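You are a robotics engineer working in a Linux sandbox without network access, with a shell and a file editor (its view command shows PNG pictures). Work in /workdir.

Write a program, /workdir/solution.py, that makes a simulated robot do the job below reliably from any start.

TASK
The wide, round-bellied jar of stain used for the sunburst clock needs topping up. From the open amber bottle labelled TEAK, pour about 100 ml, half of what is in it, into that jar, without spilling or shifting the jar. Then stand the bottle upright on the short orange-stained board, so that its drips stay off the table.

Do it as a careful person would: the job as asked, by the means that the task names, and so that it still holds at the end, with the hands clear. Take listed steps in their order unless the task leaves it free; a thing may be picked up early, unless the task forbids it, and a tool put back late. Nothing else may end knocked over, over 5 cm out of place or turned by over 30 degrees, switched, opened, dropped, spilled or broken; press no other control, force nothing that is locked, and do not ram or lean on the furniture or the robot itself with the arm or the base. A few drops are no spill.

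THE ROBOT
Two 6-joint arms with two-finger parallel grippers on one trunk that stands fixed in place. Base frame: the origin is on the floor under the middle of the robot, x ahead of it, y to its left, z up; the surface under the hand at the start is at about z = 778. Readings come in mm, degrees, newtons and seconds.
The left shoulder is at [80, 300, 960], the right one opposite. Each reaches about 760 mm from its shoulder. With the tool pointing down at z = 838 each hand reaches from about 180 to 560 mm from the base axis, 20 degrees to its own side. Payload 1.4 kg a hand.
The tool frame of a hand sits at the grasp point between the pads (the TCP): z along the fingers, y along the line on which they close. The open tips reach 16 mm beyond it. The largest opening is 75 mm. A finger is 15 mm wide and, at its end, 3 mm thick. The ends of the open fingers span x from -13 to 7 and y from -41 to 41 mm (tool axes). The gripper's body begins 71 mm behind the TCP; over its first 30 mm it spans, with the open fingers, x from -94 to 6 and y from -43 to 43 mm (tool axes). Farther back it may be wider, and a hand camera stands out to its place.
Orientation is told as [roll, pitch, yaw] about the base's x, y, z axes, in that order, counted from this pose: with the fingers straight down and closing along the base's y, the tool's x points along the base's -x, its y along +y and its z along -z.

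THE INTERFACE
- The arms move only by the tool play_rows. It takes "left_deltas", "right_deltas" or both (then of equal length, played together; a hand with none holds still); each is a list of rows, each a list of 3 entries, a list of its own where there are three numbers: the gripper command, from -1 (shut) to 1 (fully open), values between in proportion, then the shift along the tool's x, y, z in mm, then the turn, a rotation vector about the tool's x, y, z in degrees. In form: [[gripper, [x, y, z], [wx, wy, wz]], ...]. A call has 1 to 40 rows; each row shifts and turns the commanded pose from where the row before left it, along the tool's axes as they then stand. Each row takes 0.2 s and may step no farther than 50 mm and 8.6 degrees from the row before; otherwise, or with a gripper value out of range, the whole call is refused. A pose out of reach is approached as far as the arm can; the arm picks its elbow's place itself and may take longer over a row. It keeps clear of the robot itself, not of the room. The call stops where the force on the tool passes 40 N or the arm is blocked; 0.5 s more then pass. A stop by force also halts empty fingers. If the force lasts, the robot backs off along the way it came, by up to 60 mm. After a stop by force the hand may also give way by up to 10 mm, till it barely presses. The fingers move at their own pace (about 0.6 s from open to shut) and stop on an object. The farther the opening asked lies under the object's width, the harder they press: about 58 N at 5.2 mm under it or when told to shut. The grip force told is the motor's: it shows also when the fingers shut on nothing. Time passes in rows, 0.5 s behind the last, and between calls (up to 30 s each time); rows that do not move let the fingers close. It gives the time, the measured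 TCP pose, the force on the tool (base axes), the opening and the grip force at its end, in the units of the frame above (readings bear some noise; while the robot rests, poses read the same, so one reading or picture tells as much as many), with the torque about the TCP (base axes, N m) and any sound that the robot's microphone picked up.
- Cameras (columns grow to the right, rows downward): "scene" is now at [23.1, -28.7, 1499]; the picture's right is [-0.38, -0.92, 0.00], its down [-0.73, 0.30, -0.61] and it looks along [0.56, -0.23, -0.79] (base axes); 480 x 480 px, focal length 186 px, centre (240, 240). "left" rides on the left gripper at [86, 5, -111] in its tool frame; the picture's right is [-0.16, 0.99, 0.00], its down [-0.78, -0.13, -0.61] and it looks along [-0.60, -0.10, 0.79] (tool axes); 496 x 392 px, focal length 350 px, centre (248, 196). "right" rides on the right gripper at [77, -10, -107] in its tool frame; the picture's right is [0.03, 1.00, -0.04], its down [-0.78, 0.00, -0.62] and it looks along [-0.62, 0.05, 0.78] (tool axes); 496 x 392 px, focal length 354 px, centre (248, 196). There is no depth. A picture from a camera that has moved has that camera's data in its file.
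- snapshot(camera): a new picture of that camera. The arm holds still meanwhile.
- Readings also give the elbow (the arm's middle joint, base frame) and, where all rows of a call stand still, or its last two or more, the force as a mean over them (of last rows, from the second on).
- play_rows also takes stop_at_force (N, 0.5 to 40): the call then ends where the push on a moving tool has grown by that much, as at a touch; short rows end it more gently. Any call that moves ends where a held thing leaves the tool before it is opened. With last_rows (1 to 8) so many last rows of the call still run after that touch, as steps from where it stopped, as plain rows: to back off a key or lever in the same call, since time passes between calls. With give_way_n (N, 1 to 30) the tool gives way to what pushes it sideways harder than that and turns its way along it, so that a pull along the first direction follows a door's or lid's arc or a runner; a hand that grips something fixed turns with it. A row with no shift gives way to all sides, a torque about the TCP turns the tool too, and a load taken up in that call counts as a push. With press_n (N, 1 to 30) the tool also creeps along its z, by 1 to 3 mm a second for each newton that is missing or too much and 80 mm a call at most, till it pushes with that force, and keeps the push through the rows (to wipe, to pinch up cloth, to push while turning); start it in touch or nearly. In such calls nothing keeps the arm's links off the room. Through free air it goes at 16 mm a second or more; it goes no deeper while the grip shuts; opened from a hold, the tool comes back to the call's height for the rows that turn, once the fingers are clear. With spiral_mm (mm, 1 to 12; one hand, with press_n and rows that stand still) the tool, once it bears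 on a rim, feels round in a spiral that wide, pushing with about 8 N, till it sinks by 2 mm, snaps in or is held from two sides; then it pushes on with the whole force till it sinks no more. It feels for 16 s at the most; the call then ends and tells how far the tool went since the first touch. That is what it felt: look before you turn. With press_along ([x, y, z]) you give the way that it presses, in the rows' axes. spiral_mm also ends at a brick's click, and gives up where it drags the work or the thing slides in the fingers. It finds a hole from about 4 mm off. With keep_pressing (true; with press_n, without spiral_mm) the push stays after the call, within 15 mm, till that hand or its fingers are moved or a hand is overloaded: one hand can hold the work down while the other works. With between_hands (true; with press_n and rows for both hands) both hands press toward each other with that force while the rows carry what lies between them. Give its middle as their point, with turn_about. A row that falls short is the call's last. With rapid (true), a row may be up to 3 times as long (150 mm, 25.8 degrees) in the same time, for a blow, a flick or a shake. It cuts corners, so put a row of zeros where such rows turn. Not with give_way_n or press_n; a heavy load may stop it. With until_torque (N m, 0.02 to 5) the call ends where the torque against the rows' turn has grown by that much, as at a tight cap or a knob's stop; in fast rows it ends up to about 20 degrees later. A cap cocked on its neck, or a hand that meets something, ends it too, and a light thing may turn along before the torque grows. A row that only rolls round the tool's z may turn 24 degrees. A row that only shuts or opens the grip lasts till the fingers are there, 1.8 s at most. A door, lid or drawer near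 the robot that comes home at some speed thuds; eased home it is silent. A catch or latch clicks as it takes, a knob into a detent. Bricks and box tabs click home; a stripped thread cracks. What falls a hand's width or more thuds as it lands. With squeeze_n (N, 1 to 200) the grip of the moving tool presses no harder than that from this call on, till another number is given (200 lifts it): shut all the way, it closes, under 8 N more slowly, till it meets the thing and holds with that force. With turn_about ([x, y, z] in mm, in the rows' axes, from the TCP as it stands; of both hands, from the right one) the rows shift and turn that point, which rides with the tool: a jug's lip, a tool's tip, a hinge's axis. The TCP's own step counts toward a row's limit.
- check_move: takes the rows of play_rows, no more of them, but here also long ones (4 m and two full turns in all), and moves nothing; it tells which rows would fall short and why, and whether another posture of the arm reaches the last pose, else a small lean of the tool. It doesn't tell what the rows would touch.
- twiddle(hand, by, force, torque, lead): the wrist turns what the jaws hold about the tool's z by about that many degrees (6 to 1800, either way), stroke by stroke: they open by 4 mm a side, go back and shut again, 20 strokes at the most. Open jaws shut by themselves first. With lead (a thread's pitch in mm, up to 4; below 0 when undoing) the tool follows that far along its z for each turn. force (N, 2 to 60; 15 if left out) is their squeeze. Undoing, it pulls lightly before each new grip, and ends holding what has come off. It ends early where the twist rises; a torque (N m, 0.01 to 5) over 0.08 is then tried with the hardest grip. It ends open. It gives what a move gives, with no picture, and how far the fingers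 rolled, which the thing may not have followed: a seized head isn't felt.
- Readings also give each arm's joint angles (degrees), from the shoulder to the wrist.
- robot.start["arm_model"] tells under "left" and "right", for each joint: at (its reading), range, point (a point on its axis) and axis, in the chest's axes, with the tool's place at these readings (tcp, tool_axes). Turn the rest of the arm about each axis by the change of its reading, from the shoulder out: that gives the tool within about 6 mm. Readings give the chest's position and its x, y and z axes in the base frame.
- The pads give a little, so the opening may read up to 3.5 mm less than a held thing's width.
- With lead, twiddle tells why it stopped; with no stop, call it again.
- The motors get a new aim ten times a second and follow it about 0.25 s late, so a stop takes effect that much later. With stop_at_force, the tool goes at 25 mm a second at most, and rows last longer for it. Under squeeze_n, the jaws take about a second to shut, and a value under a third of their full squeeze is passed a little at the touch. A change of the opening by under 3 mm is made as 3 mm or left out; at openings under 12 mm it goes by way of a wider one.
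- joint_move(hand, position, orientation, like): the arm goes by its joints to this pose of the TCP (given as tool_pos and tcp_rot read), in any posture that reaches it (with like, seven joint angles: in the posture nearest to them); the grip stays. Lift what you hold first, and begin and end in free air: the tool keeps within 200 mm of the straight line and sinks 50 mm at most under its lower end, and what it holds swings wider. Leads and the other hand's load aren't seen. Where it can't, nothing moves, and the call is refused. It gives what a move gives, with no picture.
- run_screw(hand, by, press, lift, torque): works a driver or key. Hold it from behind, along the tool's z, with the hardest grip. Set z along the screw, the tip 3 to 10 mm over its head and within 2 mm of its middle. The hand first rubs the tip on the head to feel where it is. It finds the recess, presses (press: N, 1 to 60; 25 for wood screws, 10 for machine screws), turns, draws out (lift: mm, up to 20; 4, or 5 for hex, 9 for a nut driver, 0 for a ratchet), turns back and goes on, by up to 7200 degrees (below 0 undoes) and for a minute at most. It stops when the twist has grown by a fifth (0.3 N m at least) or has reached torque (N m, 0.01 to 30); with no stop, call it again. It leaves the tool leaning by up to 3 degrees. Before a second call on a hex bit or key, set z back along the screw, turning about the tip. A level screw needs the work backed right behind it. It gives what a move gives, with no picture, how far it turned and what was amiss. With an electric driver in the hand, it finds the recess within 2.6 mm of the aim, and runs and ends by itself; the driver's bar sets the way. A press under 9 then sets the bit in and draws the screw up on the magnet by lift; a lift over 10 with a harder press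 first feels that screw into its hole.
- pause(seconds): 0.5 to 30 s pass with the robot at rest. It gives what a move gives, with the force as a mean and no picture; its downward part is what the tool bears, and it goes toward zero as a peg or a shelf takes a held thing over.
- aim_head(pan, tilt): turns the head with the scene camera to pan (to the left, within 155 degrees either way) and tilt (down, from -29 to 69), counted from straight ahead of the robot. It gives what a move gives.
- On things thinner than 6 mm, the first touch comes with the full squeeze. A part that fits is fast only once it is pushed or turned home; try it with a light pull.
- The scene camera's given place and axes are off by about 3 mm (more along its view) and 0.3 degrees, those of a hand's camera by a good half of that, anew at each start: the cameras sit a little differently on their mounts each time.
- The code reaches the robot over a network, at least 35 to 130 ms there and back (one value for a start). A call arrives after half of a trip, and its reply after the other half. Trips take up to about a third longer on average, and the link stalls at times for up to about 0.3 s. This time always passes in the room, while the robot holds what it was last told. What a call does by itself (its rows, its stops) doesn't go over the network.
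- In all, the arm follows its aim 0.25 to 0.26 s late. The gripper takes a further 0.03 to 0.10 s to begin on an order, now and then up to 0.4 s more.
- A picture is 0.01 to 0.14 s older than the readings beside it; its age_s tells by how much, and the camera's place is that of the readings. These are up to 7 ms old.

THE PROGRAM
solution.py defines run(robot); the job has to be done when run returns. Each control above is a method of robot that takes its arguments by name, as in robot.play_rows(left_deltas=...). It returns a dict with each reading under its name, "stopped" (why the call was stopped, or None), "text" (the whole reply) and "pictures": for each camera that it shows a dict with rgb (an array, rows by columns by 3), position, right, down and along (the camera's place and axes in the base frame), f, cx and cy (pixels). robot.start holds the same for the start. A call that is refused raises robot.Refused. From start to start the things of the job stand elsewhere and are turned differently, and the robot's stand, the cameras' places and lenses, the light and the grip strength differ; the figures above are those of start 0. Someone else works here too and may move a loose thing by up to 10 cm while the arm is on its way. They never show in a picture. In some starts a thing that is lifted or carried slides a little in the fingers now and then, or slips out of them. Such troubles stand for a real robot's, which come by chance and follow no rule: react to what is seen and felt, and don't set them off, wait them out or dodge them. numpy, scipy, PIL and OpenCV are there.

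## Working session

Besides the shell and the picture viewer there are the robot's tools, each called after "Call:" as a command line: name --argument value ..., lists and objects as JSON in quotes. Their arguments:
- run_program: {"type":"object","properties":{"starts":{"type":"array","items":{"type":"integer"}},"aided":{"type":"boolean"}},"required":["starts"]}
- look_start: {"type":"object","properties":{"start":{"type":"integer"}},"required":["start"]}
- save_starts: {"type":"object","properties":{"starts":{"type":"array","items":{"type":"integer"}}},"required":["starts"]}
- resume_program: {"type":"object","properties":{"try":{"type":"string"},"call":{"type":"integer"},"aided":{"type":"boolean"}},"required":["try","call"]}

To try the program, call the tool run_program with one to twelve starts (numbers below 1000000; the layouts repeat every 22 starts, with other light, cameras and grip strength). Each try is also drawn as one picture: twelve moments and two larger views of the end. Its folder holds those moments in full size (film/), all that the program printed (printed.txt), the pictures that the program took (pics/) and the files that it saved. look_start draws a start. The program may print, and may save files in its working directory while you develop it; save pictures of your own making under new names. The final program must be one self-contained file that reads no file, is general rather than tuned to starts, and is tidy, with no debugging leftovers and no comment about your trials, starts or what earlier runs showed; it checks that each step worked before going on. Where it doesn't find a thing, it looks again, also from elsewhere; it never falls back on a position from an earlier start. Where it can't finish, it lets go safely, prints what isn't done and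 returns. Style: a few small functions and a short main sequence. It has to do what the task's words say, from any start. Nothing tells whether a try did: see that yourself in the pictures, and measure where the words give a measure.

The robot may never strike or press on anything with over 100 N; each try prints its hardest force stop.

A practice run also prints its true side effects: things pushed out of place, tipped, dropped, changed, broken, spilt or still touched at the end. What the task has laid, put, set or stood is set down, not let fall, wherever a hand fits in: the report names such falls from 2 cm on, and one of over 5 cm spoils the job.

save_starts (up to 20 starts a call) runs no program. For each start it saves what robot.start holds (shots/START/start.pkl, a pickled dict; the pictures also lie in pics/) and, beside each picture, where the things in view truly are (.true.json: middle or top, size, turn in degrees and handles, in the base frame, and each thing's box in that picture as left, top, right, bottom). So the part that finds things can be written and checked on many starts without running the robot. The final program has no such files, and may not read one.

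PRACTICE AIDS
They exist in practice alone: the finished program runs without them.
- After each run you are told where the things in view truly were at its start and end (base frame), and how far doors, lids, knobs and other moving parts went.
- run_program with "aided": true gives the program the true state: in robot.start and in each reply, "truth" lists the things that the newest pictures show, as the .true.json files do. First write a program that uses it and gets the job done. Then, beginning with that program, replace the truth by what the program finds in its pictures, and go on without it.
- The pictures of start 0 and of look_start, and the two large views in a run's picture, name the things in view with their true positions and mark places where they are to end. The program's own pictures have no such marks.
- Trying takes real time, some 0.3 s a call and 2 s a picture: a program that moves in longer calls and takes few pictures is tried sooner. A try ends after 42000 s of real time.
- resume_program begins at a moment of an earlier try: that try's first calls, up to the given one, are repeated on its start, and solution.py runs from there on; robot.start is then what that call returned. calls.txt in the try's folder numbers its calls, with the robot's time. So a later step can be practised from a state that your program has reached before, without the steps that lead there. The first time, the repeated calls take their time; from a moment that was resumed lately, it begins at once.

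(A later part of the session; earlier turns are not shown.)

Call:
run_program --starts '[449,453,457,458]' --aided true

```text
start 449: the program ran to its end; ended at 184 s after 138 calls; force stops 0; side effects: none; picture: runs/024_start449/film.png
truly, at the start (base frame, mm): teak stain bottle middle [480.0, -217.0, 882.0], turned 107.0 degrees; round stain jar middle [673.0, 56.0, 850.0], turned -87.0 degrees; stained sample board middle [337.0, 64.0, 796.0], turned -108.0 degrees; lid middle [361.0, -218.0, 796.0], turned -77.0 degrees; red stain brush middle [721.0, 297.0, 816.0], turned 2.0 degrees; pencilled offcut middle [630.0, -310.0, 797.0], turned -1.0 degrees; red jar lid middle [612.0, -182.0, 795.0], turned -52.0 degrees; wide wax brush middle [651.0, -394.0, 793.0], turned -6.0 degrees; stained batten middle [791.0, 426.0, 793.0], turned -87.0 degrees; sunburst wall clock middle [825.0, 464.0, 805.0], turned -87.0 degrees
truly, at the end (base frame, mm): teak stain bottle middle [335.0, 66.0, 898.0], turned 88.0 degrees; round stain jar middle [673.0, 56.0, 850.0], turned -87.0 degrees; stained sample board middle [337.0, 64.0, 796.0], turned -108.0 degrees
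Trying again: the cameras disagree about where the bottle stands.
Poured about 101 ml; the bottle stands on the board.

start 453: the program ran to its end; ended at 133 s after 113 calls; force stops 0; side effects: none; picture: runs/024_start453/film.png
truly, at the start (base frame, mm): teak stain bottle middle [522.0, -182.0, 865.0], turned 71.0 degrees; round stain jar middle [712.0, 42.0, 832.0], turned -92.0 degrees; stained sample board middle [355.0, 90.0, 779.0], turned -139.0 degrees; lid middle [397.0, -199.0, 779.0], turned -102.0 degrees; pencilled offcut middle [596.0, -305.0, 780.0], turned 6.0 degrees; wide wax brush middle [631.0, -407.0, 776.0], turned 19.0 degrees; red jar lid middle [635.0, -155.0, 778.0], turned -118.0 degrees; blue stain brush middle [647.0, -479.0, 776.0], turned 0.0 degrees; stirring stick middle [669.0, -533.0, 773.0], turned -2.0 degrees; red stain brush middle [780.0, 279.0, 799.0], turned -3.0 degrees; sanding block middle [796.0, -365.0, 786.0], turned -84.0 degrees; pine trial board middle [799.0, -167.0, 779.0], turned -85.0 degrees
truly, at the end (base frame, mm): teak stain bottle middle [363.0, 86.0, 881.0], turned 47.0 degrees; round stain jar middle [712.0, 42.0, 832.0], turned -92.0 degrees; stained sample board middle [355.0, 90.0, 779.0], turned -139.0 degrees
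Poured about 104 ml; the bottle stands on the board.

start 457: the program ran to its end; ended at 133 s after 109 calls; force stops 0; side effects: none; picture: runs/024_start457/film.png
truly, at the start (base frame, mm): teak stain bottle middle [511.0, -180.0, 866.0], turned 67.0 degrees; round stain jar middle [695.0, 82.0, 833.0], turned -87.0 degrees; stained sample board middle [351.0, 109.0, 780.0], turned 116.0 degrees; lid middle [415.0, -163.0, 780.0], turned -30.0 degrees; pencilled offcut middle [634.0, -285.0, 781.0], turned 30.0 degrees; red jar lid middle [631.0, -119.0, 779.0], turned -97.0 degrees; wide wax brush middle [679.0, -383.0, 777.0], turned 1.0 degrees; red stain brush middle [740.0, 324.0, 800.0], turned 3.0 degrees; pine trial board middle [796.0, -138.0, 780.0], turned -109.0 degrees
truly, at the end (base frame, mm): teak stain bottle middle [349.0, 108.0, 882.0], turned 34.0 degrees; round stain jar middle [695.0, 82.0, 833.0], turned -87.0 degrees; stained sample board middle [351.0, 109.0, 780.0], turned 116.0 degrees
Poured about 101 ml; the bottle stands on the board.

start 458: the program ran to its end; ended at 202 s after 169 calls; force stops 0; side effects: none; picture: runs/024_start458/film.png
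truly, at the start (base frame, mm): teak stain bottle middle [460.0, -181.0, 880.0], turned 62.0 degrees; round stain jar middle [595.0, 5.0, 847.0], turned -90.0 degrees; stained sample board middle [385.0, -65.0, 794.0], turned -65.0 degrees; lid middle [318.0, -189.0, 794.0], turned -39.0 degrees; pencilled offcut middle [566.0, -269.0, 795.0], turned -33.0 degrees; wide wax brush middle [575.0, -393.0, 791.0], turned 10.0 degrees; blue stain brush middle [603.0, -451.0, 791.0], turned 1.0 degrees; red jar lid middle [646.0, -137.0, 793.0], turned -135.0 degrees; stirring stick middle [627.0, -505.0, 788.0], turned -1.0 degrees; red stain brush middle [718.0, 309.0, 813.0], turned -2.0 degrees; sanding block middle [728.0, -353.0, 801.0], turned -76.0 degrees; pine trial board middle [773.0, -152.0, 794.0], turned -92.0 degrees; stained batten middle [796.0, 433.0, 791.0], turned -91.0 degrees; sunburst wall clock middle [832.0, 470.0, 803.0], turned -91.0 degrees
truly, at the end (base frame, mm): teak stain bottle middle [373.0, -63.0, 896.0], turned 61.0 degrees; round stain jar middle [595.0, 5.0, 847.0], turned -90.0 degrees; stained sample board middle [385.0, -65.0, 794.0], turned -65.0 degrees
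Trying again: the board seems to have been moved.
Poured about 102 ml; the bottle stands on the board.
```

```bash
cd /workdir/dev && cat build.sh && ./build.sh && cmp sol.py ../solution.py && wc -l sol.py && cat p6_steps.py
```

```text
#!/bin/bash
cd /workdir/dev; cat p1_geometry.py p2_arm.py p3_scene.py p4_hand.py p5_pour.py p6_steps.py > sol.py
cat sol.py "$@" > ../solution.py; python3 -m py_compile ../solution.py; rm -rf ../__pycache__
888 sol.py


# ---------------------------------------------------------------- choosing the hand and its directions

def approach(hand, foot, azimuth):
    """The poses by which a hand closes in on its grip on a bottle at a foot, beginning with a look from above."""
    grip = foot + GRIP_HEIGHT * UP + GRIP_DEPTH * heading(azimuth)
    look, *stations = (grip - back * heading(azimuth) + above * UP for back, above in APPROACH)
    return [(facing(azimuth, 66.0), drawn_in(hand, look, 445))] + [(facing(azimuth, GRIP_PITCH), p) for p in stations]


def stream(foot, axis):
    """The point just beyond the bottle's lip under which the stain lands."""
    return foot + (BOTTLE_HEIGHT + 13) * axis


def pouring_pose(target, held, azimuth, sense, roll):
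    """The pose from which a roll of the wrist alone lays the bottle level with its stream at a target."""
    level, rotation = facing(azimuth, 4.0, sense * 90.0), facing(azimuth, 4.0, sense * roll)
    return rotation, target - level @ stream(*held) * [1, 1, 0] + (level - rotation) @ WRIST


def over_mouth(hand, jar):
    """The target over a jar's mouth: its middle or, at the end of the arm's reach, its near half."""
    return drawn_in(hand, jar, 722, 20) + (JAR_HEIGHT + 80) * UP


def ease(hand, poses, jar=None):
    """How comfortably an arm takes all of the poses: far from joint limits, its own stand and the jar."""
    room = []
    for rotation, position in poses:
        joints, axes, margin = posture(hand, rotation, position)
        camera = position + rotation @ [85, 0, -110]
        room += [margin, np.linalg.norm(camera - np.clip(camera, [-78, -410, 0], [153, 410, 893]), axis=-1) - 30]
        if jar is not None:
            room += [distance(point, jar) - 150 for point in (camera, joints[..., 3, :])]
            room += [distance(position + rotation @ corner, jar) - 70 for corner in grid([0], [-48, 48], [-50, 5])]
    return np.minimum(np.min(room, 0), 20) - 5 * abs(dot(axes[..., 1, :], axes[..., 5, :]))


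def plan_side(hand, foot, jar, first=0):
    """The ease and the azimuth of the best approach, from its given pose on, to a bottle at a foot."""
    azimuths = np.arange(-180.0, 180, 4)
    return max(zip(ease(hand, approach(hand, foot, azimuths)[first:], jar), azimuths))


def plan_pour(hand, jar, eye):
    """The merit, azimuth and sense of roll of the best way to pour: at ease, with the jar in the eye's view."""
    azimuths, plans = np.arange(-180.0, 180, 4), []
    axis = turn(Y, -GRIP_PITCH) @ -X
    for sense in (1, -1):
        poses = [pouring_pose(over_mouth(hand, jar) + 40 * UP, (-GRIP_HEIGHT * axis, axis), azimuths, sense, roll)
                 for roll in (READY_TILT, 97.0)]
        links = posture(hand, *poses[0])[0][:, 2:]
        hidden = ramp(angle_between(links - eye, jar + 60 * UP - eye).min(1), 9, 3)
        plans.append((*max(zip(ease(hand, poses) - 8 * hidden, azimuths)), sense))
    return max(plans)


# ---------------------------------------------------------------- moves

def aloft(position):
    return np.r_[position[:2], TABLE + CLEAR_HEIGHT]


def carriage(arm, azimuth):
    """The tool's rotation for travel: with the bottle upright or, if empty, with the camera raised."""
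    if not arm.held:
        return facing(azimuth, 55.0)
    rotation = facing(azimuth, GRIP_PITCH)
    return align(rotation @ arm.held[1], UP) @ rotation


def rise(arm):
    """Raises a hand clear of all that stands on the table."""
    rotation, position = arm.pose
    reach, pace = (620, 14) if arm.held else (490, 30)
    arm.go(carriage(arm, angle_about(UP, Y, rotation[:, 1])), aloft(drawn_in(arm.hand, position, reach)), pace)


def park(arm, outward):
    """Stretches an arm out, clear of the table, at an angle outward from straight ahead."""
    azimuth = float(SIDE[arm.hand] * outward)
    rotation = carriage(arm, azimuth)
    arm.go(rotation, aloft(arm_base(arm.hand) + 430 * heading(azimuth) - rotation @ WRIST), 18 if arm.held else 30)


def stand_off(arm, position, azimuth, sense):
    """Holds the bottle upright behind and beside a pouring position."""
    arm.go(carriage(arm, azimuth), aloft(position - 120 * heading(azimuth - 25 * sense)), 16)


def hover(arm, foot, azimuth, above):
    """Brings the upright bottle to a height above a foot."""
    rotation = carriage(arm, azimuth)
    arm.go(rotation, foot + above * UP - rotation @ arm.held[0], min(above / 5, 16))


def set_down(arm):
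    """Lowers the bottle until it stands, which shows as the arm no longer following, and lets go."""
    lags = [arm.reading[1][2] - arm.aim[1][2]]
    for _ in range(22):
        arm.play([(arm.aim[0], arm.aim[1] - 3.5 * UP)])
        lags.append(arm.reading[1][2] - arm.aim[1][2])
        if lags[-1] - min(lags) > 5:
            return withdraw(arm)
    raise Trouble("there is nothing under the bottle")


def withdraw(arm):
    """Opens the hand, draws it back along its fingers and raises it."""
    arm.held = None
    arm.set_grip(1.0)
    rotation, position = arm.aim
    if position[2] < TABLE + BOTTLE_HEIGHT + 40:
        arm.play([(rotation, position - back * rotation[:, 2]) for back in (3, 8, 15, 24, 36, 50, 65, 80)])
    rise(arm)


# ---------------------------------------------------------------- the job

class Job:
    """The robot, and what it has found out and done so far."""

    def __init__(self, robot):
        self.robot, self.arms = robot, [Arm(robot, hand) for hand in SIDE]
        self.arm = self.arms[0]             # the arm at work
        self.pan, self.tilt = robot.start["head pan, tilt"]
        self.aside = (120, -10) if abs(self.pan) < 55 else (-10, 120)     # where the arms hide least
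        self.eye = robot.start["pictures"]["scene"]["position"]
        self.places, self.views = {}, {}    # each thing's foot as the scene camera has it, and that picture
        self.steady = {}                    # how many times running a thing was found again at its place
        self.bias = np.zeros(3)             # from the scene camera's places to the working arm's
        self.origin = None                  # the foot and azimuth at which the bottle was taken
        self.gauge = Gauge()

    def masked(self, picture, *bodies):
        """A scene picture without what the arms, and any other bodies, now hide."""
        return dict(picture, clear=clear_of(picture, [*self.arms[0].bodies(), *self.arms[1].bodies(), *bodies]))

    def view(self):
        picture = self.robot.snapshot(camera="scene")["pictures"]["scene"]
        return dict(picture, maps=colour_maps(picture))

    def lookouts(self):
        """Scene pictures: first as the robot stands, then with the arms and the head turned elsewhere."""
        yield self.view()
        for stance, pan, nod in ((0, 0, self.tilt), (1, 0, self.tilt), (0, 30, 58.0), (0, -30, 58.0)):
            for arm in self.arms:
                park(arm, self.aside[stance])
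            self.robot.aim_head(pan=float(np.clip(self.pan + pan, -150, 150)), tilt=nod)
            yield self.view()

    def find(self, name):
        """Looks for a thing with the scene camera; gives its foot."""
        for picture in self.lookouts():
            foot = spot(self.masked(picture), name, self.places["board"] if "board" in self.views else None)
            if foot is not None:
                stayed = name in self.places and distance(foot, self.places[name]) < 7
                self.steady[name] = self.steady[name] + 1 if stayed else 0
                self.places[name], self.views[name] = foot, picture
                return foot
        raise Trouble(f"the {name} is nowhere to be seen")

    def confirm(self, name, *bodies):
        """Checks, as far as the arms and other bodies leave it in view, that a thing is where it was found."""
        before, after = (match(self.masked(picture, *bodies), LOOKS[name], self.places[name][None], 0.4)[0]
                         for picture in (self.views[name], self.view()))
        if before - after > 0.26 + 0.2 * self.steady[name]:
            del self.views[name]
            raise Trouble(f"the {name} seems to have been moved")


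def choose_arm(job, bottle, jar):
    """Sets the arm to work that is best placed both to take the bottle and to pour; parks the other."""
    def merit(arm):
        eases = [plan_side(arm.hand, bottle, jar)[0], plan_pour(arm.hand, jar, job.eye)[0]]
        return min(eases) + 0.2 * sum(eases)

    idle, job.arm = sorted(job.arms, key=merit)
    park(idle, job.aside[0])
    return job.arm


def take_bottle(job):
    """Closes in on the bottle under the hand's camera, grips it round the body and lifts it."""
    jar, bottle = job.find("jar"), job.find("bottle")
    arm = choose_arm(job, bottle, jar)
    foot, azimuth = bottle, plan_side(arm.hand, bottle, jar)[1]
    for station, (pace, reach) in enumerate([(30, 45), (24, 25), (14, 15), (8, 10), (6, 10)]):
        arm.settle(*approach(arm.hand, foot, azimuth)[station], pace, pace / 3)
        job.confirm("bottle")
        seen = sight(arm, foot, reach)
        arm.calibrate(seen, bottle)
        foot = arm.to_room(*seen)[0]
    if distance(foot, bottle) > 13 and not job.steady["bottle"]:
        raise Trouble("the cameras disagree about where the bottle stands")
    job.bias, job.origin = foot - bottle, (foot, azimuth)
    arm.set_grip(-1.0)
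    arm.held = seen
    check_hold(arm)
    arm.shift(40 * UP, 5)
    check_hold(arm)
    rise(arm)


def needs_new_grip(job):
    """Whether the bottle, not yet wet, has slid till the fingers near its shoulder or its lip nears the hand."""
    foot, axis = job.arm.held
    return job.gauge.poured < 1 and (-foot @ axis > GRIP_HEIGHT + 18 or stream(foot, axis)[2] < -56)


def aim_lip(job):
    """Brings the tilted bottle's lip over the jar; gives the stream's target and the sense of roll."""
    arm, jar = job.arm, job.bias + (job.places["jar"] if "jar" in job.views else job.find("jar"))
    _, azimuth, sense = plan_pour(arm.hand, jar, job.eye)
    target = over_mouth(arm.hand, jar)
    stand_off(arm, pouring_pose(target, arm.held, azimuth, sense, READY_TILT)[1], azimuth, sense)
    job.confirm("jar")
    check_hold(arm)
    for _ in range(3):
        rotation, position = pouring_pose(target, arm.held, azimuth, sense, READY_TILT)
        arm.go(rotation, position + 25 * UP, 12)
        check_hold(arm)
        if distance(pouring_pose(target, arm.held, azimuth, sense, READY_TILT)[1], arm.pose[1]) < 9:
            break
    for _ in range(6):
        low = position[2] - arm.pose[1][2]
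        if abs(low + 1) > 4:
            arm.play([(arm.aim[0], arm.aim[1] + share * low * UP) for share in (0.3, 0.7, 1)])
    if needs_new_grip(job):
        raise Trouble("the bottle has slid in the fingers")
    return target, sense


def pour(job, target, sense):
    """Tips the bottle step by step until enough has run out or its lip strays from the target."""
    arm, gauge = job.arm, job.gauge
    brim = EMPTY_TILT - (2 * POUR_ML - gauge.poured) / ML_PER_DEGREE
    for short in (8, 5.5, 4, 3, 2):
        arm.roll(sense * (brim - short - arm.tilt))
        gauge.read(arm)
    if not gauge.sees_level():
        raise Trouble("the stain's level does not show in the bottle")
    job.confirm("jar")
    for _ in range(40):
        if gauge.enough() or distance(stream(*arm.to_room(*arm.held)), target) > 18:
            break
        arm.roll(sense * 0.7)
        gauge.read(arm)
    arm.roll(-sense * 6.0, 3.1)
    arm.read(job.robot.pause(seconds=1.0))
    gauge.read(arm)


def right_bottle(arm):
    """Rolls a tipped bottle back while its lip is still over the jar, then raises it upright."""
    sense = np.sign(arm.pose[0][2, 1])
    if arm.tilt > READY_TILT:
        arm.roll(sense * (READY_TILT - arm.tilt))
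    if arm.tilt > 30:
        stand_off(arm, arm.pose[1], angle_about(UP, X, arm.pose[0][:, 2]), sense)
    else:
        rise(arm)


def top_up_jar(job):
    """Takes the bottle, unless it is well in hand, and pours what is still wanted into the jar."""
    if not job.gauge.enough():
        if not job.arm.held:
            take_bottle(job)
        if needs_new_grip(job):
            put_back(job)
            take_bottle(job)
        pour(job, *aim_lip(job))
        right_bottle(job.arm)
    if not job.gauge.enough():
        raise Trouble(f"only {job.gauge.poured:.0f} ml have run out")


def stand_on_board(job):
    """Stands the bottle on the middle of the board, clears the hand away and checks the result."""
    if not job.arm.held:
        take_bottle(job)
    arm, board = job.arm, job.find("board")
    azimuth = plan_side(arm.hand, board, job.places["jar"], first=1)[1]
    foot = board + job.bias + BOARD[2] * UP - 5 * heading(azimuth)      # the arm stretches as it is unloaded
    for above in (160, 80, 45, 22):
        hover(arm, foot, azimuth, above)
        job.confirm("board")
        check_hold(arm)
    set_down(arm)
    park(arm, job.aside[0])
    bottle = job.find("bottle")
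    job.confirm("board", bottle_surface(bottle, UP))
    if distance(bottle, board) > 20:
        raise Trouble("the bottle does not stand on the middle of the board")


def put_back(job):
    """Stands the bottle where it was taken."""
    for above in (175, 80, 35):
        hover(job.arm, *job.origin, above)
    set_down(job.arm)


def recover(job):
    """Brings the working hand clear of the table, with the bottle upright if it still has it by the body."""
    arm = job.arm
    if arm.held:
        arm.read(job.robot.pause(seconds=1.0))
    if arm.held and arm.width > BODY_WIDTH:
        right_bottle(arm)
    elif arm.held and arm.width > 15 and arm.pose[1][2] > job.origin[0][2] + BOTTLE_HEIGHT - 10:     # by the neck
        arm.held = arm.to_tool(arm.pose[1] - (BOTTLE_HEIGHT - 15) * UP, UP)
        put_back(job)
    else:
        withdraw(arm)


def attempt(job, step, tries=5):
    """Does a step; after a trouble it gets clear and begins the step anew."""
    for left in reversed(range(tries)):
        try:
            return step(job)
        except Trouble as trouble:
            recover(job)
            if not left:
                raise
            print(f"Trying again: {trouble}.")


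def run(robot):
    job, undone = Job(robot), ["pouring the stain into the jar", "standing the bottle on the board"]
    try:
        for arm in job.arms:
            rise(arm)
        for step in (top_up_jar, stand_on_board):
            attempt(job, step)
            undone.pop(0)
        print(f"Poured about {job.gauge.poured:.0f} ml; the bottle stands on the board.")
    except Trouble as trouble:
        print(f"Not done: {' and '.join(undone)}, as {trouble}.")
        if job.arm.held:
            with suppress(Trouble):
                put_back(job)
```

```bash
cd /workdir && ls runs | tail -8; cat runs/024_start458/notes.txt | tail -80; cat runs/024_start458/printed.txt | tail -30
```

```text
021_start4420
021_start4421
022_start4419
023_start4419
024_start449
024_start453
024_start457
024_start458
#100 t113 l 1 at [386.  -60.8 894.2] lag [-3.4  2.8 -5.3] w 60.9 m42 true [382.0, -59.0, 897.0] 0
#101 t114 l 1 at [387.2 -62.2 893.7] lag [-2.2  1.3 -2.3] w 60.9 m42 true [383.0, -60.0, 896.0] 0
#102 t115 l 1 at [388.  -63.2 894. ] lag [-1.5  0.3  1.5] w 60.9 m41 true [384.0, -61.0, 896.0] 1
#103 t116 l 3 at [387.9 -63.3 894.1] lag [-1.6  0.2  1.6] w 74.8 m41 
#104 t118 l 8 at [340.6  -8.3 920. ] lag [ 1.5 -1.7  2.2] w 74.8 m25 
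#105 t120 l 8 at [ 338.6   -4.4 1046.4] lag [-0.5  2.2  0.6] w 74.8 m27 
#107 t131 l 48 at [-180.3  721.9 1049. ] lag [3.9 0.2 1.5] w 74.8 m28 
#108  spot bottle [391.5 -59.4 794. ] score 0.78 true [385.0, -63.0, 896.0] 0
#109  confirm board - 0.86 0.60
TROUBLE the board seems to have been moved
#110 t133 l 3 at [-180.3  721.9 1049. ] lag [3.9 0.2 1.5] w 74.8 m28 
#111 t133 l 1 at [-182.   721.9 1049.1] lag [2.2 0.2 2.5] w 74.8 m28 
#112  spot jar [603.7  10.  778. ] score 0.91 true [595.0, 5.0, 847.0] 0
#113  spot bottle [400.6 -60.6 778. ] score 0.82 true [385.0, -63.0, 896.0] 0
  side left [ 19.8 -48. ]
  pour left [ 19.9 -24.    1. ]
  side right [15.3 60. ]
  pour right [19.9 24.  -1. ]
#114 t135 r 1 at [-185.5 -725.  1049.4] lag [1.1 0.6 4.3] w 75.1 m26 
  side left [ 19.8 -48. ]
#116 t145 l 44 at [ 290.4   62.2 1029.8] lag [ 3.  -0.4  0.4] w 74.8 m27 
#117  confirm bottle - 0.82 0.83
  fit mid [-87.8 -10.  189. ] axis [ -1.  -64.6] share 0.83
  offsets [ 0.7  1.3  0.2 -1.4 -0.2 -2.6] foot [394.9 -63.9 798.4] true [385.0, -63.0, 896.0] 0
#119 t148 l 13 at [333.4   4.4 936.7] lag [2.4 0.4 4.7] w 74.8 m26 
#120  confirm bottle - 0.82 0.78
  fit mid [10.1 -4.3 96. ] axis [  1.2 -20.5] share 0.79
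  offsets [ 0.7  1.3 -0.1  0.1 -1.  -1.6] foot [389.9 -57.9 795.6] true [385.0, -63.0, 896.0] 0
#122 t150 l 7 at [352.4 -16.8 884.6] lag [-0.9  3.5 -0.3] w 74.8 m26 
#123 t151 l 1 at [355.1 -20.5 889. ] lag [-1.6  3.1 -0.9] w 74.8 m30 
#124  confirm bottle - 0.79 0.73
  fit mid [-16.8   0.5  47.7] axis [ -0.3 -19.6] share 0.75
  offsets [ 0.7  1.4 -0.3  0.1 -0.8 -1.5] foot [389.8 -58.3 795.5] true [385.0, -63.0, 896.0] 0
#126 t153 l 6 at [374.7 -41.7 893.6] lag [-0.7  1.9  3.2] w 74.8 m30 
#127 t154 l 2 at [374.6 -40.9 889.6] lag [0.3 1.4 3.3] w 74.8 m36 
#128  confirm bottle - 0.04 0.04
  fit mid [-7.5 -2.8 22.7] axis [  0.  -19.4] share 0.71
  offsets [ 0.8  1.4 -0.3 -0.2 -0.8 -1.3] foot [389.7 -59.7 795.9] true [385.0, -63.0, 896.0] 0
#130 t157 l 8 at [392.6 -61.7 890. ] lag [0.5 2.4 3.4] w 74.8 m37 
#131  confirm bottle - 0.00 0.00
  fit mid [ 1.2 -2.5 -2.4] axis [ -0.4 -19.7] share 0.77
  offsets [ 1.   1.5 -0.3 -0.3 -0.7 -1.9] foot [389.1 -60.7 795.3] true [385.0, -63.0, 896.0] 0
  MOVED teak stain bottle [385.0, -63.0, 896.0] -> [387. -61. 896.] call 133
#133 t158 l 3 at [393.1 -61.7 890. ] lag [0.7 2.1 3.7] w 60.9 m43 
  fit mid [ 1.4  0.3 -2.6] axis [ -0.  -19.7] share 0.65
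#135 t162 l 13 at [389.2 -57.  908. ] lag [ -2.9   6.5 -18.3] w 60.9 m43 true [382.0, -56.0, 913.0] 4
  fit mid [ 1.5  0.3 -2.6] axis [  0.1 -19.6] share 0.68
#137 t166 l 16 at [ 392.3  -59.2 1046.3] lag [  0.2   4.2 -19.9] w 60.9 m46 true [382.0, -58.0, 1051.0] 0
#138  spot board [391.9 -61.3 778. ] score 0.88 true [385.0, -65.0, 794.0] 0
  side left [ 19.9 -48. ]
#139 t167 l 3 at [ 379.   -61.2 1066.9] lag [  0.3   3.1 -18.8] w 60.9 m62 true [368.0, -60.0, 1071.0] 1
#140  confirm board - 0.88 0.88
  fit mid [ 1.5  0.3 -2.7] axis [  0.2 -19.6] share 0.72
#142 t170 l 9 at [376.8 -59.  999.6] lag [-1.9  4.5 -5.2] w 60.9 m49 true [367.0, -59.0, 1004.0] 1
#143  confirm board - 0.87 0.85
  fit mid [ 1.5  0.4 -2.6] axis [  0.2 -19.5] share 0.72
#145 t172 l 9 at [377.5 -61.8 951.9] lag [-3.2  2.9 -4.1] w 60.9 m45 true [368.0, -62.0, 957.0] 0
#146  confirm board - 0.87 0.82
  fit mid [ 1.6  0.4 -2.6] axis [  0.2 -19.4] share 0.73
#148 t175 l 9 at [379.3 -60.1 926.6] lag [-2.7  2.9 -5.5] w 60.9 m43 true [370.0, -61.0, 932.0] 0
#149  confirm board - 0.61 0.58
  fit mid [ 1.5  0.4 -2.7] axis [  0.2 -19.6] share 0.72
#151 t176 l 1 at [379.3 -60.6 923.5] lag [-2.6  2.4 -5.1] w 60.9 m42 true [371.0, -61.0, 929.0] 0
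#152 t177 l 1 at [378.8 -60.  919.8] lag [-3.1  2.9 -5.3] w 60.9 m42 true [370.0, -61.0, 925.0] 0
#153 t178 l 1 at [379.1 -60.5 917. ] lag [-2.8  2.4 -4.5] w 60.9 m42 true [371.0, -61.0, 922.0] 0
#154 t178 l 1 at [378.3 -59.8 912.6] lag [-3.5  3.  -5.4] w 60.9 m41 true [370.0, -60.0, 918.0] 0
#155 t179 l 1 at [378.4 -60.2 909.2] lag [-3.4  2.6 -5.3] w 60.9 m41 true [370.0, -61.0, 915.0] 0
#156 t180 l 1 at [377.9 -60.4 905.9] lag [-3.8  2.3 -5.1] w 60.9 m41 true [370.0, -61.0, 911.0] 0
#157 t181 l 1 at [379.  -60.8 902.3] lag [-2.7  1.8 -5.2] w 60.9 m41 true [371.0, -61.0, 908.0] 0
#158 t182 l 1 at [378.1 -59.6 899.2] lag [-3.5  3.  -4.8] w 60.9 m40 true [370.0, -60.0, 904.0] 0
#159 t182 l 1 at [378.4 -60.2 896.3] lag [-3.2  2.4 -4.2] w 60.9 m40 true [370.0, -61.0, 902.0] 0
#160 t183 l 1 at [378.5 -59.7 892.1] lag [-3.   2.8 -4.8] w 60.9 m40 true [370.0, -61.0, 897.0] 0
#161 t184 l 1 at [378.4 -60.2 890.6] lag [-3.1  2.3 -2.8] w 60.9 m40 true [370.0, -61.0, 896.0] 1
#162 t185 l 1 at [378.9 -61.5 890.8] lag [-2.6  0.9  0.9] w 60.9 m40 true [371.0, -62.0, 896.0] 1
#163 t186 l 3 at [379.4 -61.  890.7] lag [-2.1  1.4  0.8] w 74.8 m40 
#164 t188 l 8 at [334.4  -6.9 918.3] lag [ 2.9 -1.7  3.2] w 74.8 m23 
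#165 t191 l 9 at [ 331.4   -3.4 1047.7] lag [0.  1.9 2.8] w 74.8 m25 
#167 t201 l 48 at [-181.4  723.7 1049.1] lag [3.3 1.7 3.8] w 74.8 m29 
#168  spot bottle [378.2 -60.6 794. ] score 0.79 true [373.0, -63.0, 896.0] 0
#169  confirm board - 0.85 0.52
Trying again: the board seems to have been moved.
Poured about 102 ml; the bottle stands on the board.
```

```bash
cd /workdir/dev && cat p1_geometry.py p2_arm.py p3_scene.py
```

```text
"""Pours about 100 ml of teak stain into the round jar and stands the bottle on the stained board.

The scene camera finds the bottle, the jar and the board, and watches that they stay put. The hand's
camera guides the grip, follows the bottle in the fingers and reads the stain's level while pouring.

Lengths are in mm, angles in degrees. A pose is (rotation matrix, position); the bottle is given
by (foot, axis).
"""
from contextlib import suppress

import cv2
import numpy as np
from scipy.ndimage import gaussian_filter1d
from scipy.spatial.transform import Rotation

POUR_ML = 100.0
AFTERFLOW_ML = 10.0                 # what still runs out while the bottle is tipped back
X, Y, UP = np.eye(3)
SIDE = {"left": 1, "right": -1}
TABLE = 778.0                       # nominal: the hand's camera and touch give the working heights
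BOARD = np.array([130.0, 65.0, 16.0])
JAR_HEIGHT, BOTTLE_HEIGHT = 122.5, 188.0
PROFILE = ([0, 8, 110, 114, 121, 128, 136, 166, BOTTLE_HEIGHT],     # the bottle's heights and radii
           [29, 33.2, 33.2, 32.7, 32.5, 31.4, 28.1, 14.5, 14.5])
LABEL_EDGES = [34.4, 91.1, 110.6]
GRIP_HEIGHT, GRIP_PITCH, GRIP_DEPTH = 94.0, 20.0, 4.0
SQUEEZE = np.array([1, 0.945, 1])   # how the bottle gives in the grip, along the tool's axes
BODY_WIDTH = 52.0                   # the least opening of a hand that holds the bottle's body
CLEAR_HEIGHT = 270.0                # of the hand over the table, clear of all that stands there
APPROACH = [(170, 160), (95, 40), (55, 0), (28, 0), (0, 0)]     # stations behind and above the grip
READY_TILT = 68.0                   # the bottle's tilt at which the stain is still far from the lip
EMPTY_TILT, ML_PER_DEGREE = 97.7, 17.5      # what the nearly level bottle keeps back at a tilt
WRIST = np.array([-44.0, 0, -166.3])    # on the axis of the wrist's roll, in the tool's frame
DROOP = np.array([0, 1.0, 0, 2.0, 0, 0])     # the usual offset of each joint from its reading
OFFSET_SPREAD = np.array([0.8, 0.8, 0.8, 1.5, 1.5, 2.5])


class Trouble(Exception):
    """A step did not work."""


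# ---------------------------------------------------------------- geometry

def unit(v):
    return v / (np.linalg.norm(v, axis=-1, keepdims=True) + 1e-12)


def dot(a, b):
    return (a * b).sum(-1)


def turn(axis, angle):
    return Rotation.from_rotvec(axis * np.radians(angle)[..., None]).as_matrix()


def turn_vector(rotation):
    return Rotation.from_matrix(rotation).as_rotvec(degrees=True)


def heading(azimuth):
    a = np.radians(azimuth)
    return np.stack([np.cos(a), np.sin(a), 0 * a], -1)


def distance(a, b):
    """How far apart two places are on the table."""
    return np.linalg.norm((a - b)[..., :2], axis=-1)


def angle_about(axis, a, b):
    """The angle from a to b, both square to the axis."""
    return np.degrees(np.arctan2(dot(np.cross(a, b), axis), dot(a, b)))


def angle_between(a, b):
    return angle_about(unit(np.cross(a, b)), a, b)


def align(a, b):
    """The shortest rotation that takes direction a to direction b."""
    return turn(unit(np.cross(a, b)), angle_between(a, b))


def facing(azimuth, pitch, roll=0.0):
    """The tool's rotation when it points along an azimuth, pitched down and rolled."""
    return turn(UP, azimuth) @ turn(Y, 90.0 + pitch) @ turn(UP, roll)


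def ramp(x, zero, one):
    return np.clip((x - zero) / (one - zero), 0, 1)


def grid(*axes):
    """All combinations of the given values, one to a row."""
    return np.stack(np.meshgrid(*axes, indexing="ij"), -1).reshape(-1, len(axes)).astype(float)


def rings(radii, angles, heights):
    r, a, z = grid(radii, angles, heights).T
    return r[:, None] * heading(a) + z[:, None] * UP


def bottle_surface(foot, axis):
    """Points that just enclose the bottle."""
    points = np.vstack([rings([r + 3], np.r_[0:360:20], [z]) for z, r in zip(*PROFILE)])
    return foot + points @ align(UP, axis).T


def project(picture, points):
    """The pixels at which points show in a picture."""
    d = points - picture["position"]
    scale = picture["f"] / np.maximum(d @ picture["along"], 5.0)
    return np.stack([picture["cx"] + scale * (d @ picture["right"]),
                     picture["cy"] + scale * (d @ picture["down"])], -1) - 0.5


def sample(image, pixels):
    """An image's values at fractional pixels."""
    flat = pixels.reshape(-1, pixels.shape[-2], 2).astype(np.float32)
    values = cv2.remap(image, flat[..., 0], flat[..., 1], cv2.INTER_LINEAR)
    return values.reshape(pixels.shape[:-1] + image.shape[2:])


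def clear_of(picture, bodies):
    """1 where none of the convex bodies, each given by points, shows in the picture, else 0."""
    clear = np.ones(picture["rgb"].shape[:2], np.float32)
    for points in bodies:
        cv2.fillConvexPoly(clear, cv2.convexHull(project(picture, points).round().astype(np.int32)), 0)
    return clear


# ---------------------------------------------------------------- the arms

def arm_base(hand):
    return np.array([60.0, 300 * SIDE[hand], 960])


def drawn_in(hand, point, reach, at_most=np.inf):
    """A point, brought toward an arm's base if it lies beyond a reach."""
    away = (point - arm_base(hand)) * [1, 1, 0]
    return point - np.clip(np.linalg.norm(away, axis=-1, keepdims=True) - reach, 0, at_most) * unit(away)


def posture(hand, rotation, position):
    """The places and axes of an arm's six joints at a tool pose, and the least angle left to a limit."""
    wrist, tool = position + rotation @ WRIST, rotation[..., 2]
    base = arm_base(hand) + 0 * wrist
    out = unit((wrist - base) * [1, 1, 0])
    across = np.cross(UP, out)
    link = unit(tool - dot(tool, across)[..., None] * across)
    yaw_axis = np.cross(across, link)
    shoulder, cuff = base + 20 * out, wrist - 74 * link
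    span = np.linalg.norm(cuff - shoulder, axis=-1, keepdims=True)
    cosine = np.clip((span ** 2 + 264 ** 2 - 252.2 ** 2) / (2 * 264 * span), -1, 1)
    line = (cuff - shoulder) / span
    elbow = shoulder + 264 * (cosine * line + np.sqrt(1 - cosine ** 2) * np.cross(line, across))
    angles = np.stack([angle_about(UP, X, out), angle_about(across, UP, elbow - shoulder),
                       angle_about(across, elbow - shoulder, cuff - elbow) + 13.8,
                       angle_about(across, cuff - elbow, link) - 13.8, angle_about(yaw_axis, link, tool),
                       angle_about(tool, yaw_axis, rotation[..., 0])], -1)
    margin = np.minimum(angles - [-148, -88, 30, -88, -88, -118], [148, 118, 175, 88, 88, 118] - angles)
    margin -= np.maximum(span - 264 - 252.2, 0)     # the farther out of reach, the worse
    return (np.stack([base, shoulder, elbow, cuff, wrist, wrist], -2),
            np.stack([UP + 0 * out, across, across, across, yaw_axis, tool], -2), margin.min(-1))


class Arm:
    """One arm. Its poses are the readings corrected by what is known of the joints' offsets."""

    def __init__(self, robot, hand):
        self.robot, self.hand = robot, hand
        self.grip, self.offsets = 1.0, DROOP
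        self.held = None            # the bottle in the tool's frame
        self.read(robot.start)
        self.aim = self.reading
        (rotation, position), camera = self.reading, robot.start["pictures"][hand]
        self.camera = dict(camera, position=(camera["position"] - position) @ rotation,
                           **{key: camera[key] @ rotation for key in ("right", "down", "along")})

    def read(self, reply):
        turned = Rotation.from_euler("xyz", reply[self.hand + "_tcp_rot"], degrees=True).as_matrix()
        self.reading = turned * [-1, 1, -1], np.array(reply[self.hand + "_tool_pos"], float)
        self.width = reply[self.hand + "_width"]

    def leverage(self, pose, point):
        """How a degree at each joint turns the tool, and how it shifts a point that rides with it."""
        joints, axes, _ = posture(self.hand, *pose)
        return axes, np.radians(np.cross(axes, point - joints))

    def error(self, reading):
        """The turn and the shift from a pose as it is read to the true one."""
        spin, shift = self.leverage(reading, reading[1])
        return turn(self.offsets @ spin, 1.0), self.offsets @ shift

    @property
    def pose(self):
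        spin, shift = self.error(self.reading)
        return spin @ self.reading[0], shift + self.reading[1]

    @property
    def tilt(self):
        """How far the held bottle leans from upright."""
        return angle_between(self.to_room(*self.held)[1], UP)

    def to_room(self, foot, axis):
        rotation, position = self.pose
        return position + rotation @ foot, rotation @ axis

    def to_tool(self, foot, axis):
        rotation, position = self.pose
        return (foot - position) @ rotation, axis @ rotation

    def calibrate(self, seen, place):
        """Estimates the joints' offsets from the hand's view of a thing that stands upright at a place."""
        foot, axis = self.to_room(*seen)
        spin, shift = self.leverage(self.reading, foot)
        model = np.vstack([spin.T[:2] / 0.4, shift.T / 7, np.diag(1 / OFFSET_SPREAD)])
        misfit = np.r_[turn_vector(align(axis, UP))[:2] / 0.4, (place - foot) / 7,
                       (DROOP - self.offsets) / OFFSET_SPREAD]
        self.offsets = self.offsets + np.linalg.lstsq(model, misfit, rcond=None)[0]

    def play(self, aims):
        """Commands the poses, one to a row."""
        for first in range(0, len(aims), 40):
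            path = [self.aim] + aims[first:first + 40]
            rows = [[self.grip, ((q - p) @ r).tolist(), turn_vector(r.T @ s).tolist()]
                    for (r, p), (s, q) in zip(path, path[1:])]
            try:
                reply = self.robot.play_rows(**{self.hand + "_deltas": rows})
            except self.robot.Refused as refusal:
                raise Trouble(f"a move was refused: {refusal}") from refusal
            self.read(reply)
            if reply["stopped"] or "out of reach" in reply["text"]:
                self.aim = self.reading
                raise Trouble(f"the {self.hand} arm stopped: {reply['stopped'] or 'out of reach'}")
            self.aim = path[-1]

    def go(self, rotation, position, pace=20.0):
        """Swings round the arm's base to a pose, at most `pace` mm a row, allowing for the joints' lag."""
        wanted = rotation, position
        for _ in range(3):
            spin, shift = self.error(wanted)
            wanted = spin.T @ rotation, position - shift
        end = self.aim[0] @ self.reading[0].T @ wanted[0], self.aim[1] - self.reading[1] + wanted[1]
        base, start = arm_base(self.hand), self.aim
        a, b = ((p + r @ WRIST - base) * [1, 1, 0] for r, p in (start, end))
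        swing = angle_about(UP, X, b) - angle_about(UP, X, a)
        rest = turn_vector(turn(UP, -swing) @ end[0] @ start[0].T)
        way = max(np.linalg.norm(end[1] - start[1]), np.linalg.norm(b - a), 4 * (abs(swing) + np.linalg.norm(rest)))
        aims = []
        for s in np.sin(np.linspace(0, np.pi / 2, 2 + int(1.6 * way / pace))[1:]) ** 2:
            r = turn(UP, s * swing) @ turn(rest, s) @ start[0]
            p = base + turn(UP, s * swing) @ ((1 - s) * a + s * turn(UP, -swing) @ b) - r @ WRIST
            aims.append((r, np.r_[p[:2], (1 - s) * start[1][2] + s * end[1][2]]))
        self.play(aims)

    def settle(self, rotation, position, pace=20.0, within=3.0):
        """Goes to a pose and makes up for what friction leaves undone."""
        for _ in range(3):
            self.go(rotation, position, pace)
            if np.linalg.norm(self.pose[1] - position) < within:
                break

    def shift(self, step, pace=20.0):
        self.go(self.pose[0], self.pose[1] + step, pace)

    def roll(self, angle, pace=2.0):
        """Turns the last joint alone, at most `pace` degrees a row."""
        rotation, position = self.aim
        rolled = rotation @ turn(UP, np.linspace(0, angle, 2 + int(abs(angle) / pace))[1:])
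        self.play([(r, position + (rotation - r) @ WRIST) for r in rolled])

    def set_grip(self, grip):
        self.grip = grip
        self.play([self.aim] * 3)

    def gripper(self):
        """The gripper's body and fingers as convex bodies in the tool's frame."""
        half = self.width / 2 + 2
        finger = np.vstack([grid([-13, 7], [half, half + 4], [16]), grid([-94, 7], [half, half + 24], [-66])])
        return [grid([-94, 7], [-55, 55], [-100, -63]), finger, finger * [1, -1, 1]]

    def bodies(self):
        """The whole arm and what it holds as convex bodies in the room."""
        rotation, position = self.pose
        (_, shoulder, elbow, cuff, wrist, _), axes, _ = posture(self.hand, rotation, position)
        chain = [shoulder, elbow, elbow + 60 * turn(axes[2], -76.2) @ unit(cuff - elbow), cuff,
                 wrist - 45 * axes[4], wrist, position + rotation @ [-44, 0, -110]]
        ball = np.vstack([rings([48], np.r_[0:360:45], [-24, 24]), [50 * UP, -50 * UP]])
        carried = self.gripper() + [np.vstack([ball / 2 + self.camera["position"], ball / 2 + [0, 0, -110]])]
        carried += [bottle_surface(*self.held)] if self.held else []
        return ([np.vstack([a + ball, b + ball]) for a, b in zip(chain, chain[1:])]
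                + [position + points @ rotation.T for points in carried])

    def picture(self):
        """A new picture of the hand's camera, placed in the tool's frame."""
        picture = dict(self.camera, rgb=self.robot.snapshot(camera=self.hand)["pictures"][self.hand]["rgb"])
        return dict(picture, clear=clear_of(picture, self.gripper()[:1]))


# ---------------------------------------------------------------- the scene camera

def colour_maps(picture):
    """How well each pixel fits the things' colours, judged against the grey room and the table."""
    rgb = picture["rgb"].astype(np.float32) + 1
    lit = rgb[rgb.sum(-1) > np.percentile(rgb.sum(-1), 35)]
    cast = np.median(lit / lit.mean(1, keepdims=True), 0)
    rgb, lit = rgb / cast, lit / cast
    wood = np.median(lit[lit[:, 0] / lit[:, 2] >= min(1.35, np.percentile(lit[:, 0] / lit[:, 2], 98))], 0)
    light = rgb[..., 0] / wood[0]
    warmth = np.log(rgb[..., 0] / rgb[..., 2]) / np.log(max(wood[0] / wood[2], 1.3))
    return {"white": ramp(warmth, 1.1, 0.55) * ramp(light, 0.4, 0.6),
            "dark": ramp(light, 0.85, 0.55),
            "inky": ramp(light, 0.66, 0.42),
            "amber": ramp(warmth, 0.6, 1.4) * ramp(light, 0.95, 0.6),
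            "orange": ramp(warmth, 1.1, 1.6) * ramp(light, 0.7, 0.95),
            "maroon": ramp(warmth, 0.15, 0.45) * ramp(light, 0.6, 0.42)}


def jar_outline(*margins):
    """Points on the oval as which the jar shows from above at a slant, grown by each of the margins."""
    ovals = [heading(np.r_[0:360:12]) * [81 + margin, 68.5 + margin, 0] for margin in margins]
    return np.vstack(ovals) @ turn(Y, 46.0).T + JAR_HEIGHT / 2 * UP


def board_probes(yaw):
    """The look of the board at a yaw: orange within its edges and not around them."""
    def frame(grow):
        x, y = BOARD[:2] / 2 + grow
        return np.vstack([grid(np.linspace(-55, 55, 7), [-y, y], [BOARD[2]]),
                          grid([-x, x], [-22, -8, 8, 22], [BOARD[2]])])
    spin = turn(UP, yaw).T
    return [("orange", 1, np.vstack([frame(-4), frame(-18)]) @ spin), ("orange", 0, frame(5) @ spin)]


# Each thing is a list of looks; a look is a list of (colour, wanted or not, points). The points are
# counted from the thing's foot, with x toward the camera.
LOOKS = {
    "bottle": [[
        ("amber", 1, np.vstack([rings([33], np.r_[-75:76:15], [102]), rings([10, 25], np.r_[0:360:45], [122]),
                                rings([5], [-90, 90], [165, 180])])),
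        ("white", 1, np.vstack([rings([33], np.r_[-60:61:15], [43, 55]), rings([33], [-60, 0, 60], [70, 83])])),
        ("dark", 1, rings([33], np.r_[-45:46:15], [16])),
        ("white", 0, np.vstack([rings([34], np.r_[-45:46:15], [15]), rings([41], [-80, 80], [40, 60, 80])]))]],
    "jar": [[("maroon", 1, jar_outline(-18, -42)), ("inky", 1, jar_outline(-6)), ("inky", 0, jar_outline(6))]],
    "board": [board_probes(yaw) for yaw in np.arange(0.0, 180, 7.5)],
}
LEAST_MATCH = {"bottle": 0.32, "jar": 0.45, "board": 0.55}


def match(picture, looks, feet, in_view):
    """How well the best of the looks fits at each of the feet, from 0 to 1.

    A thing of which less than the share in_view shows fits worse for it.
    """
    toward = unit((picture["position"] - feet) * [1, 1, 0])
    axes = np.stack([toward, np.cross(UP, toward), 0 * toward + UP], 1)

    def agreement(colour, wanted, points):
        pixels = project(picture, feet[:, None] + points @ axes)
        seen = sample(picture["clear"], pixels)
        agree = 1 - abs(sample(picture["maps"][colour], pixels) - wanted)
        return (agree * seen).sum(1) / np.maximum(seen.sum(1), in_view * len(points))

    return np.max([np.prod([agreement(*part) for part in look], 0) for look in looks], 0)


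def spot(picture, name, board=None):
    """Where a thing's foot is in a scene picture, or None unless nearly all of it shows."""
    looks, feet = LOOKS[name], grid(np.r_[-400:900:10], np.r_[-1150:1150:10], [TABLE])
    feet = feet[np.min([distance(feet, arm_base(hand)) for hand in SIDE], 0) < 850]
    feet = feet[np.argsort(-match(picture, [looks[0][:1]], feet, 1.0))[:1200]]
    foot = feet[match(picture, looks, feet, 1.0).argmax()]
    for step in (8.0, 2.5, 0.6):
        feet = foot + step * grid(range(-4, 5), range(-4, 5), [0])
        scores = match(picture, looks, feet, 0.4)
        foot = feet[scores.argmax()]
    if match(picture, looks, foot[None], 1.0)[0] < max(LEAST_MATCH[name], 0.85 * scores.max()):
        return None
    if name == "bottle" and board is not None and distance(foot, board) < BOARD[0] / 2:
        ray = picture["position"] - foot - GRIP_HEIGHT * UP
        return foot + BOARD[2] * ray / ray[2]
    return foot
```

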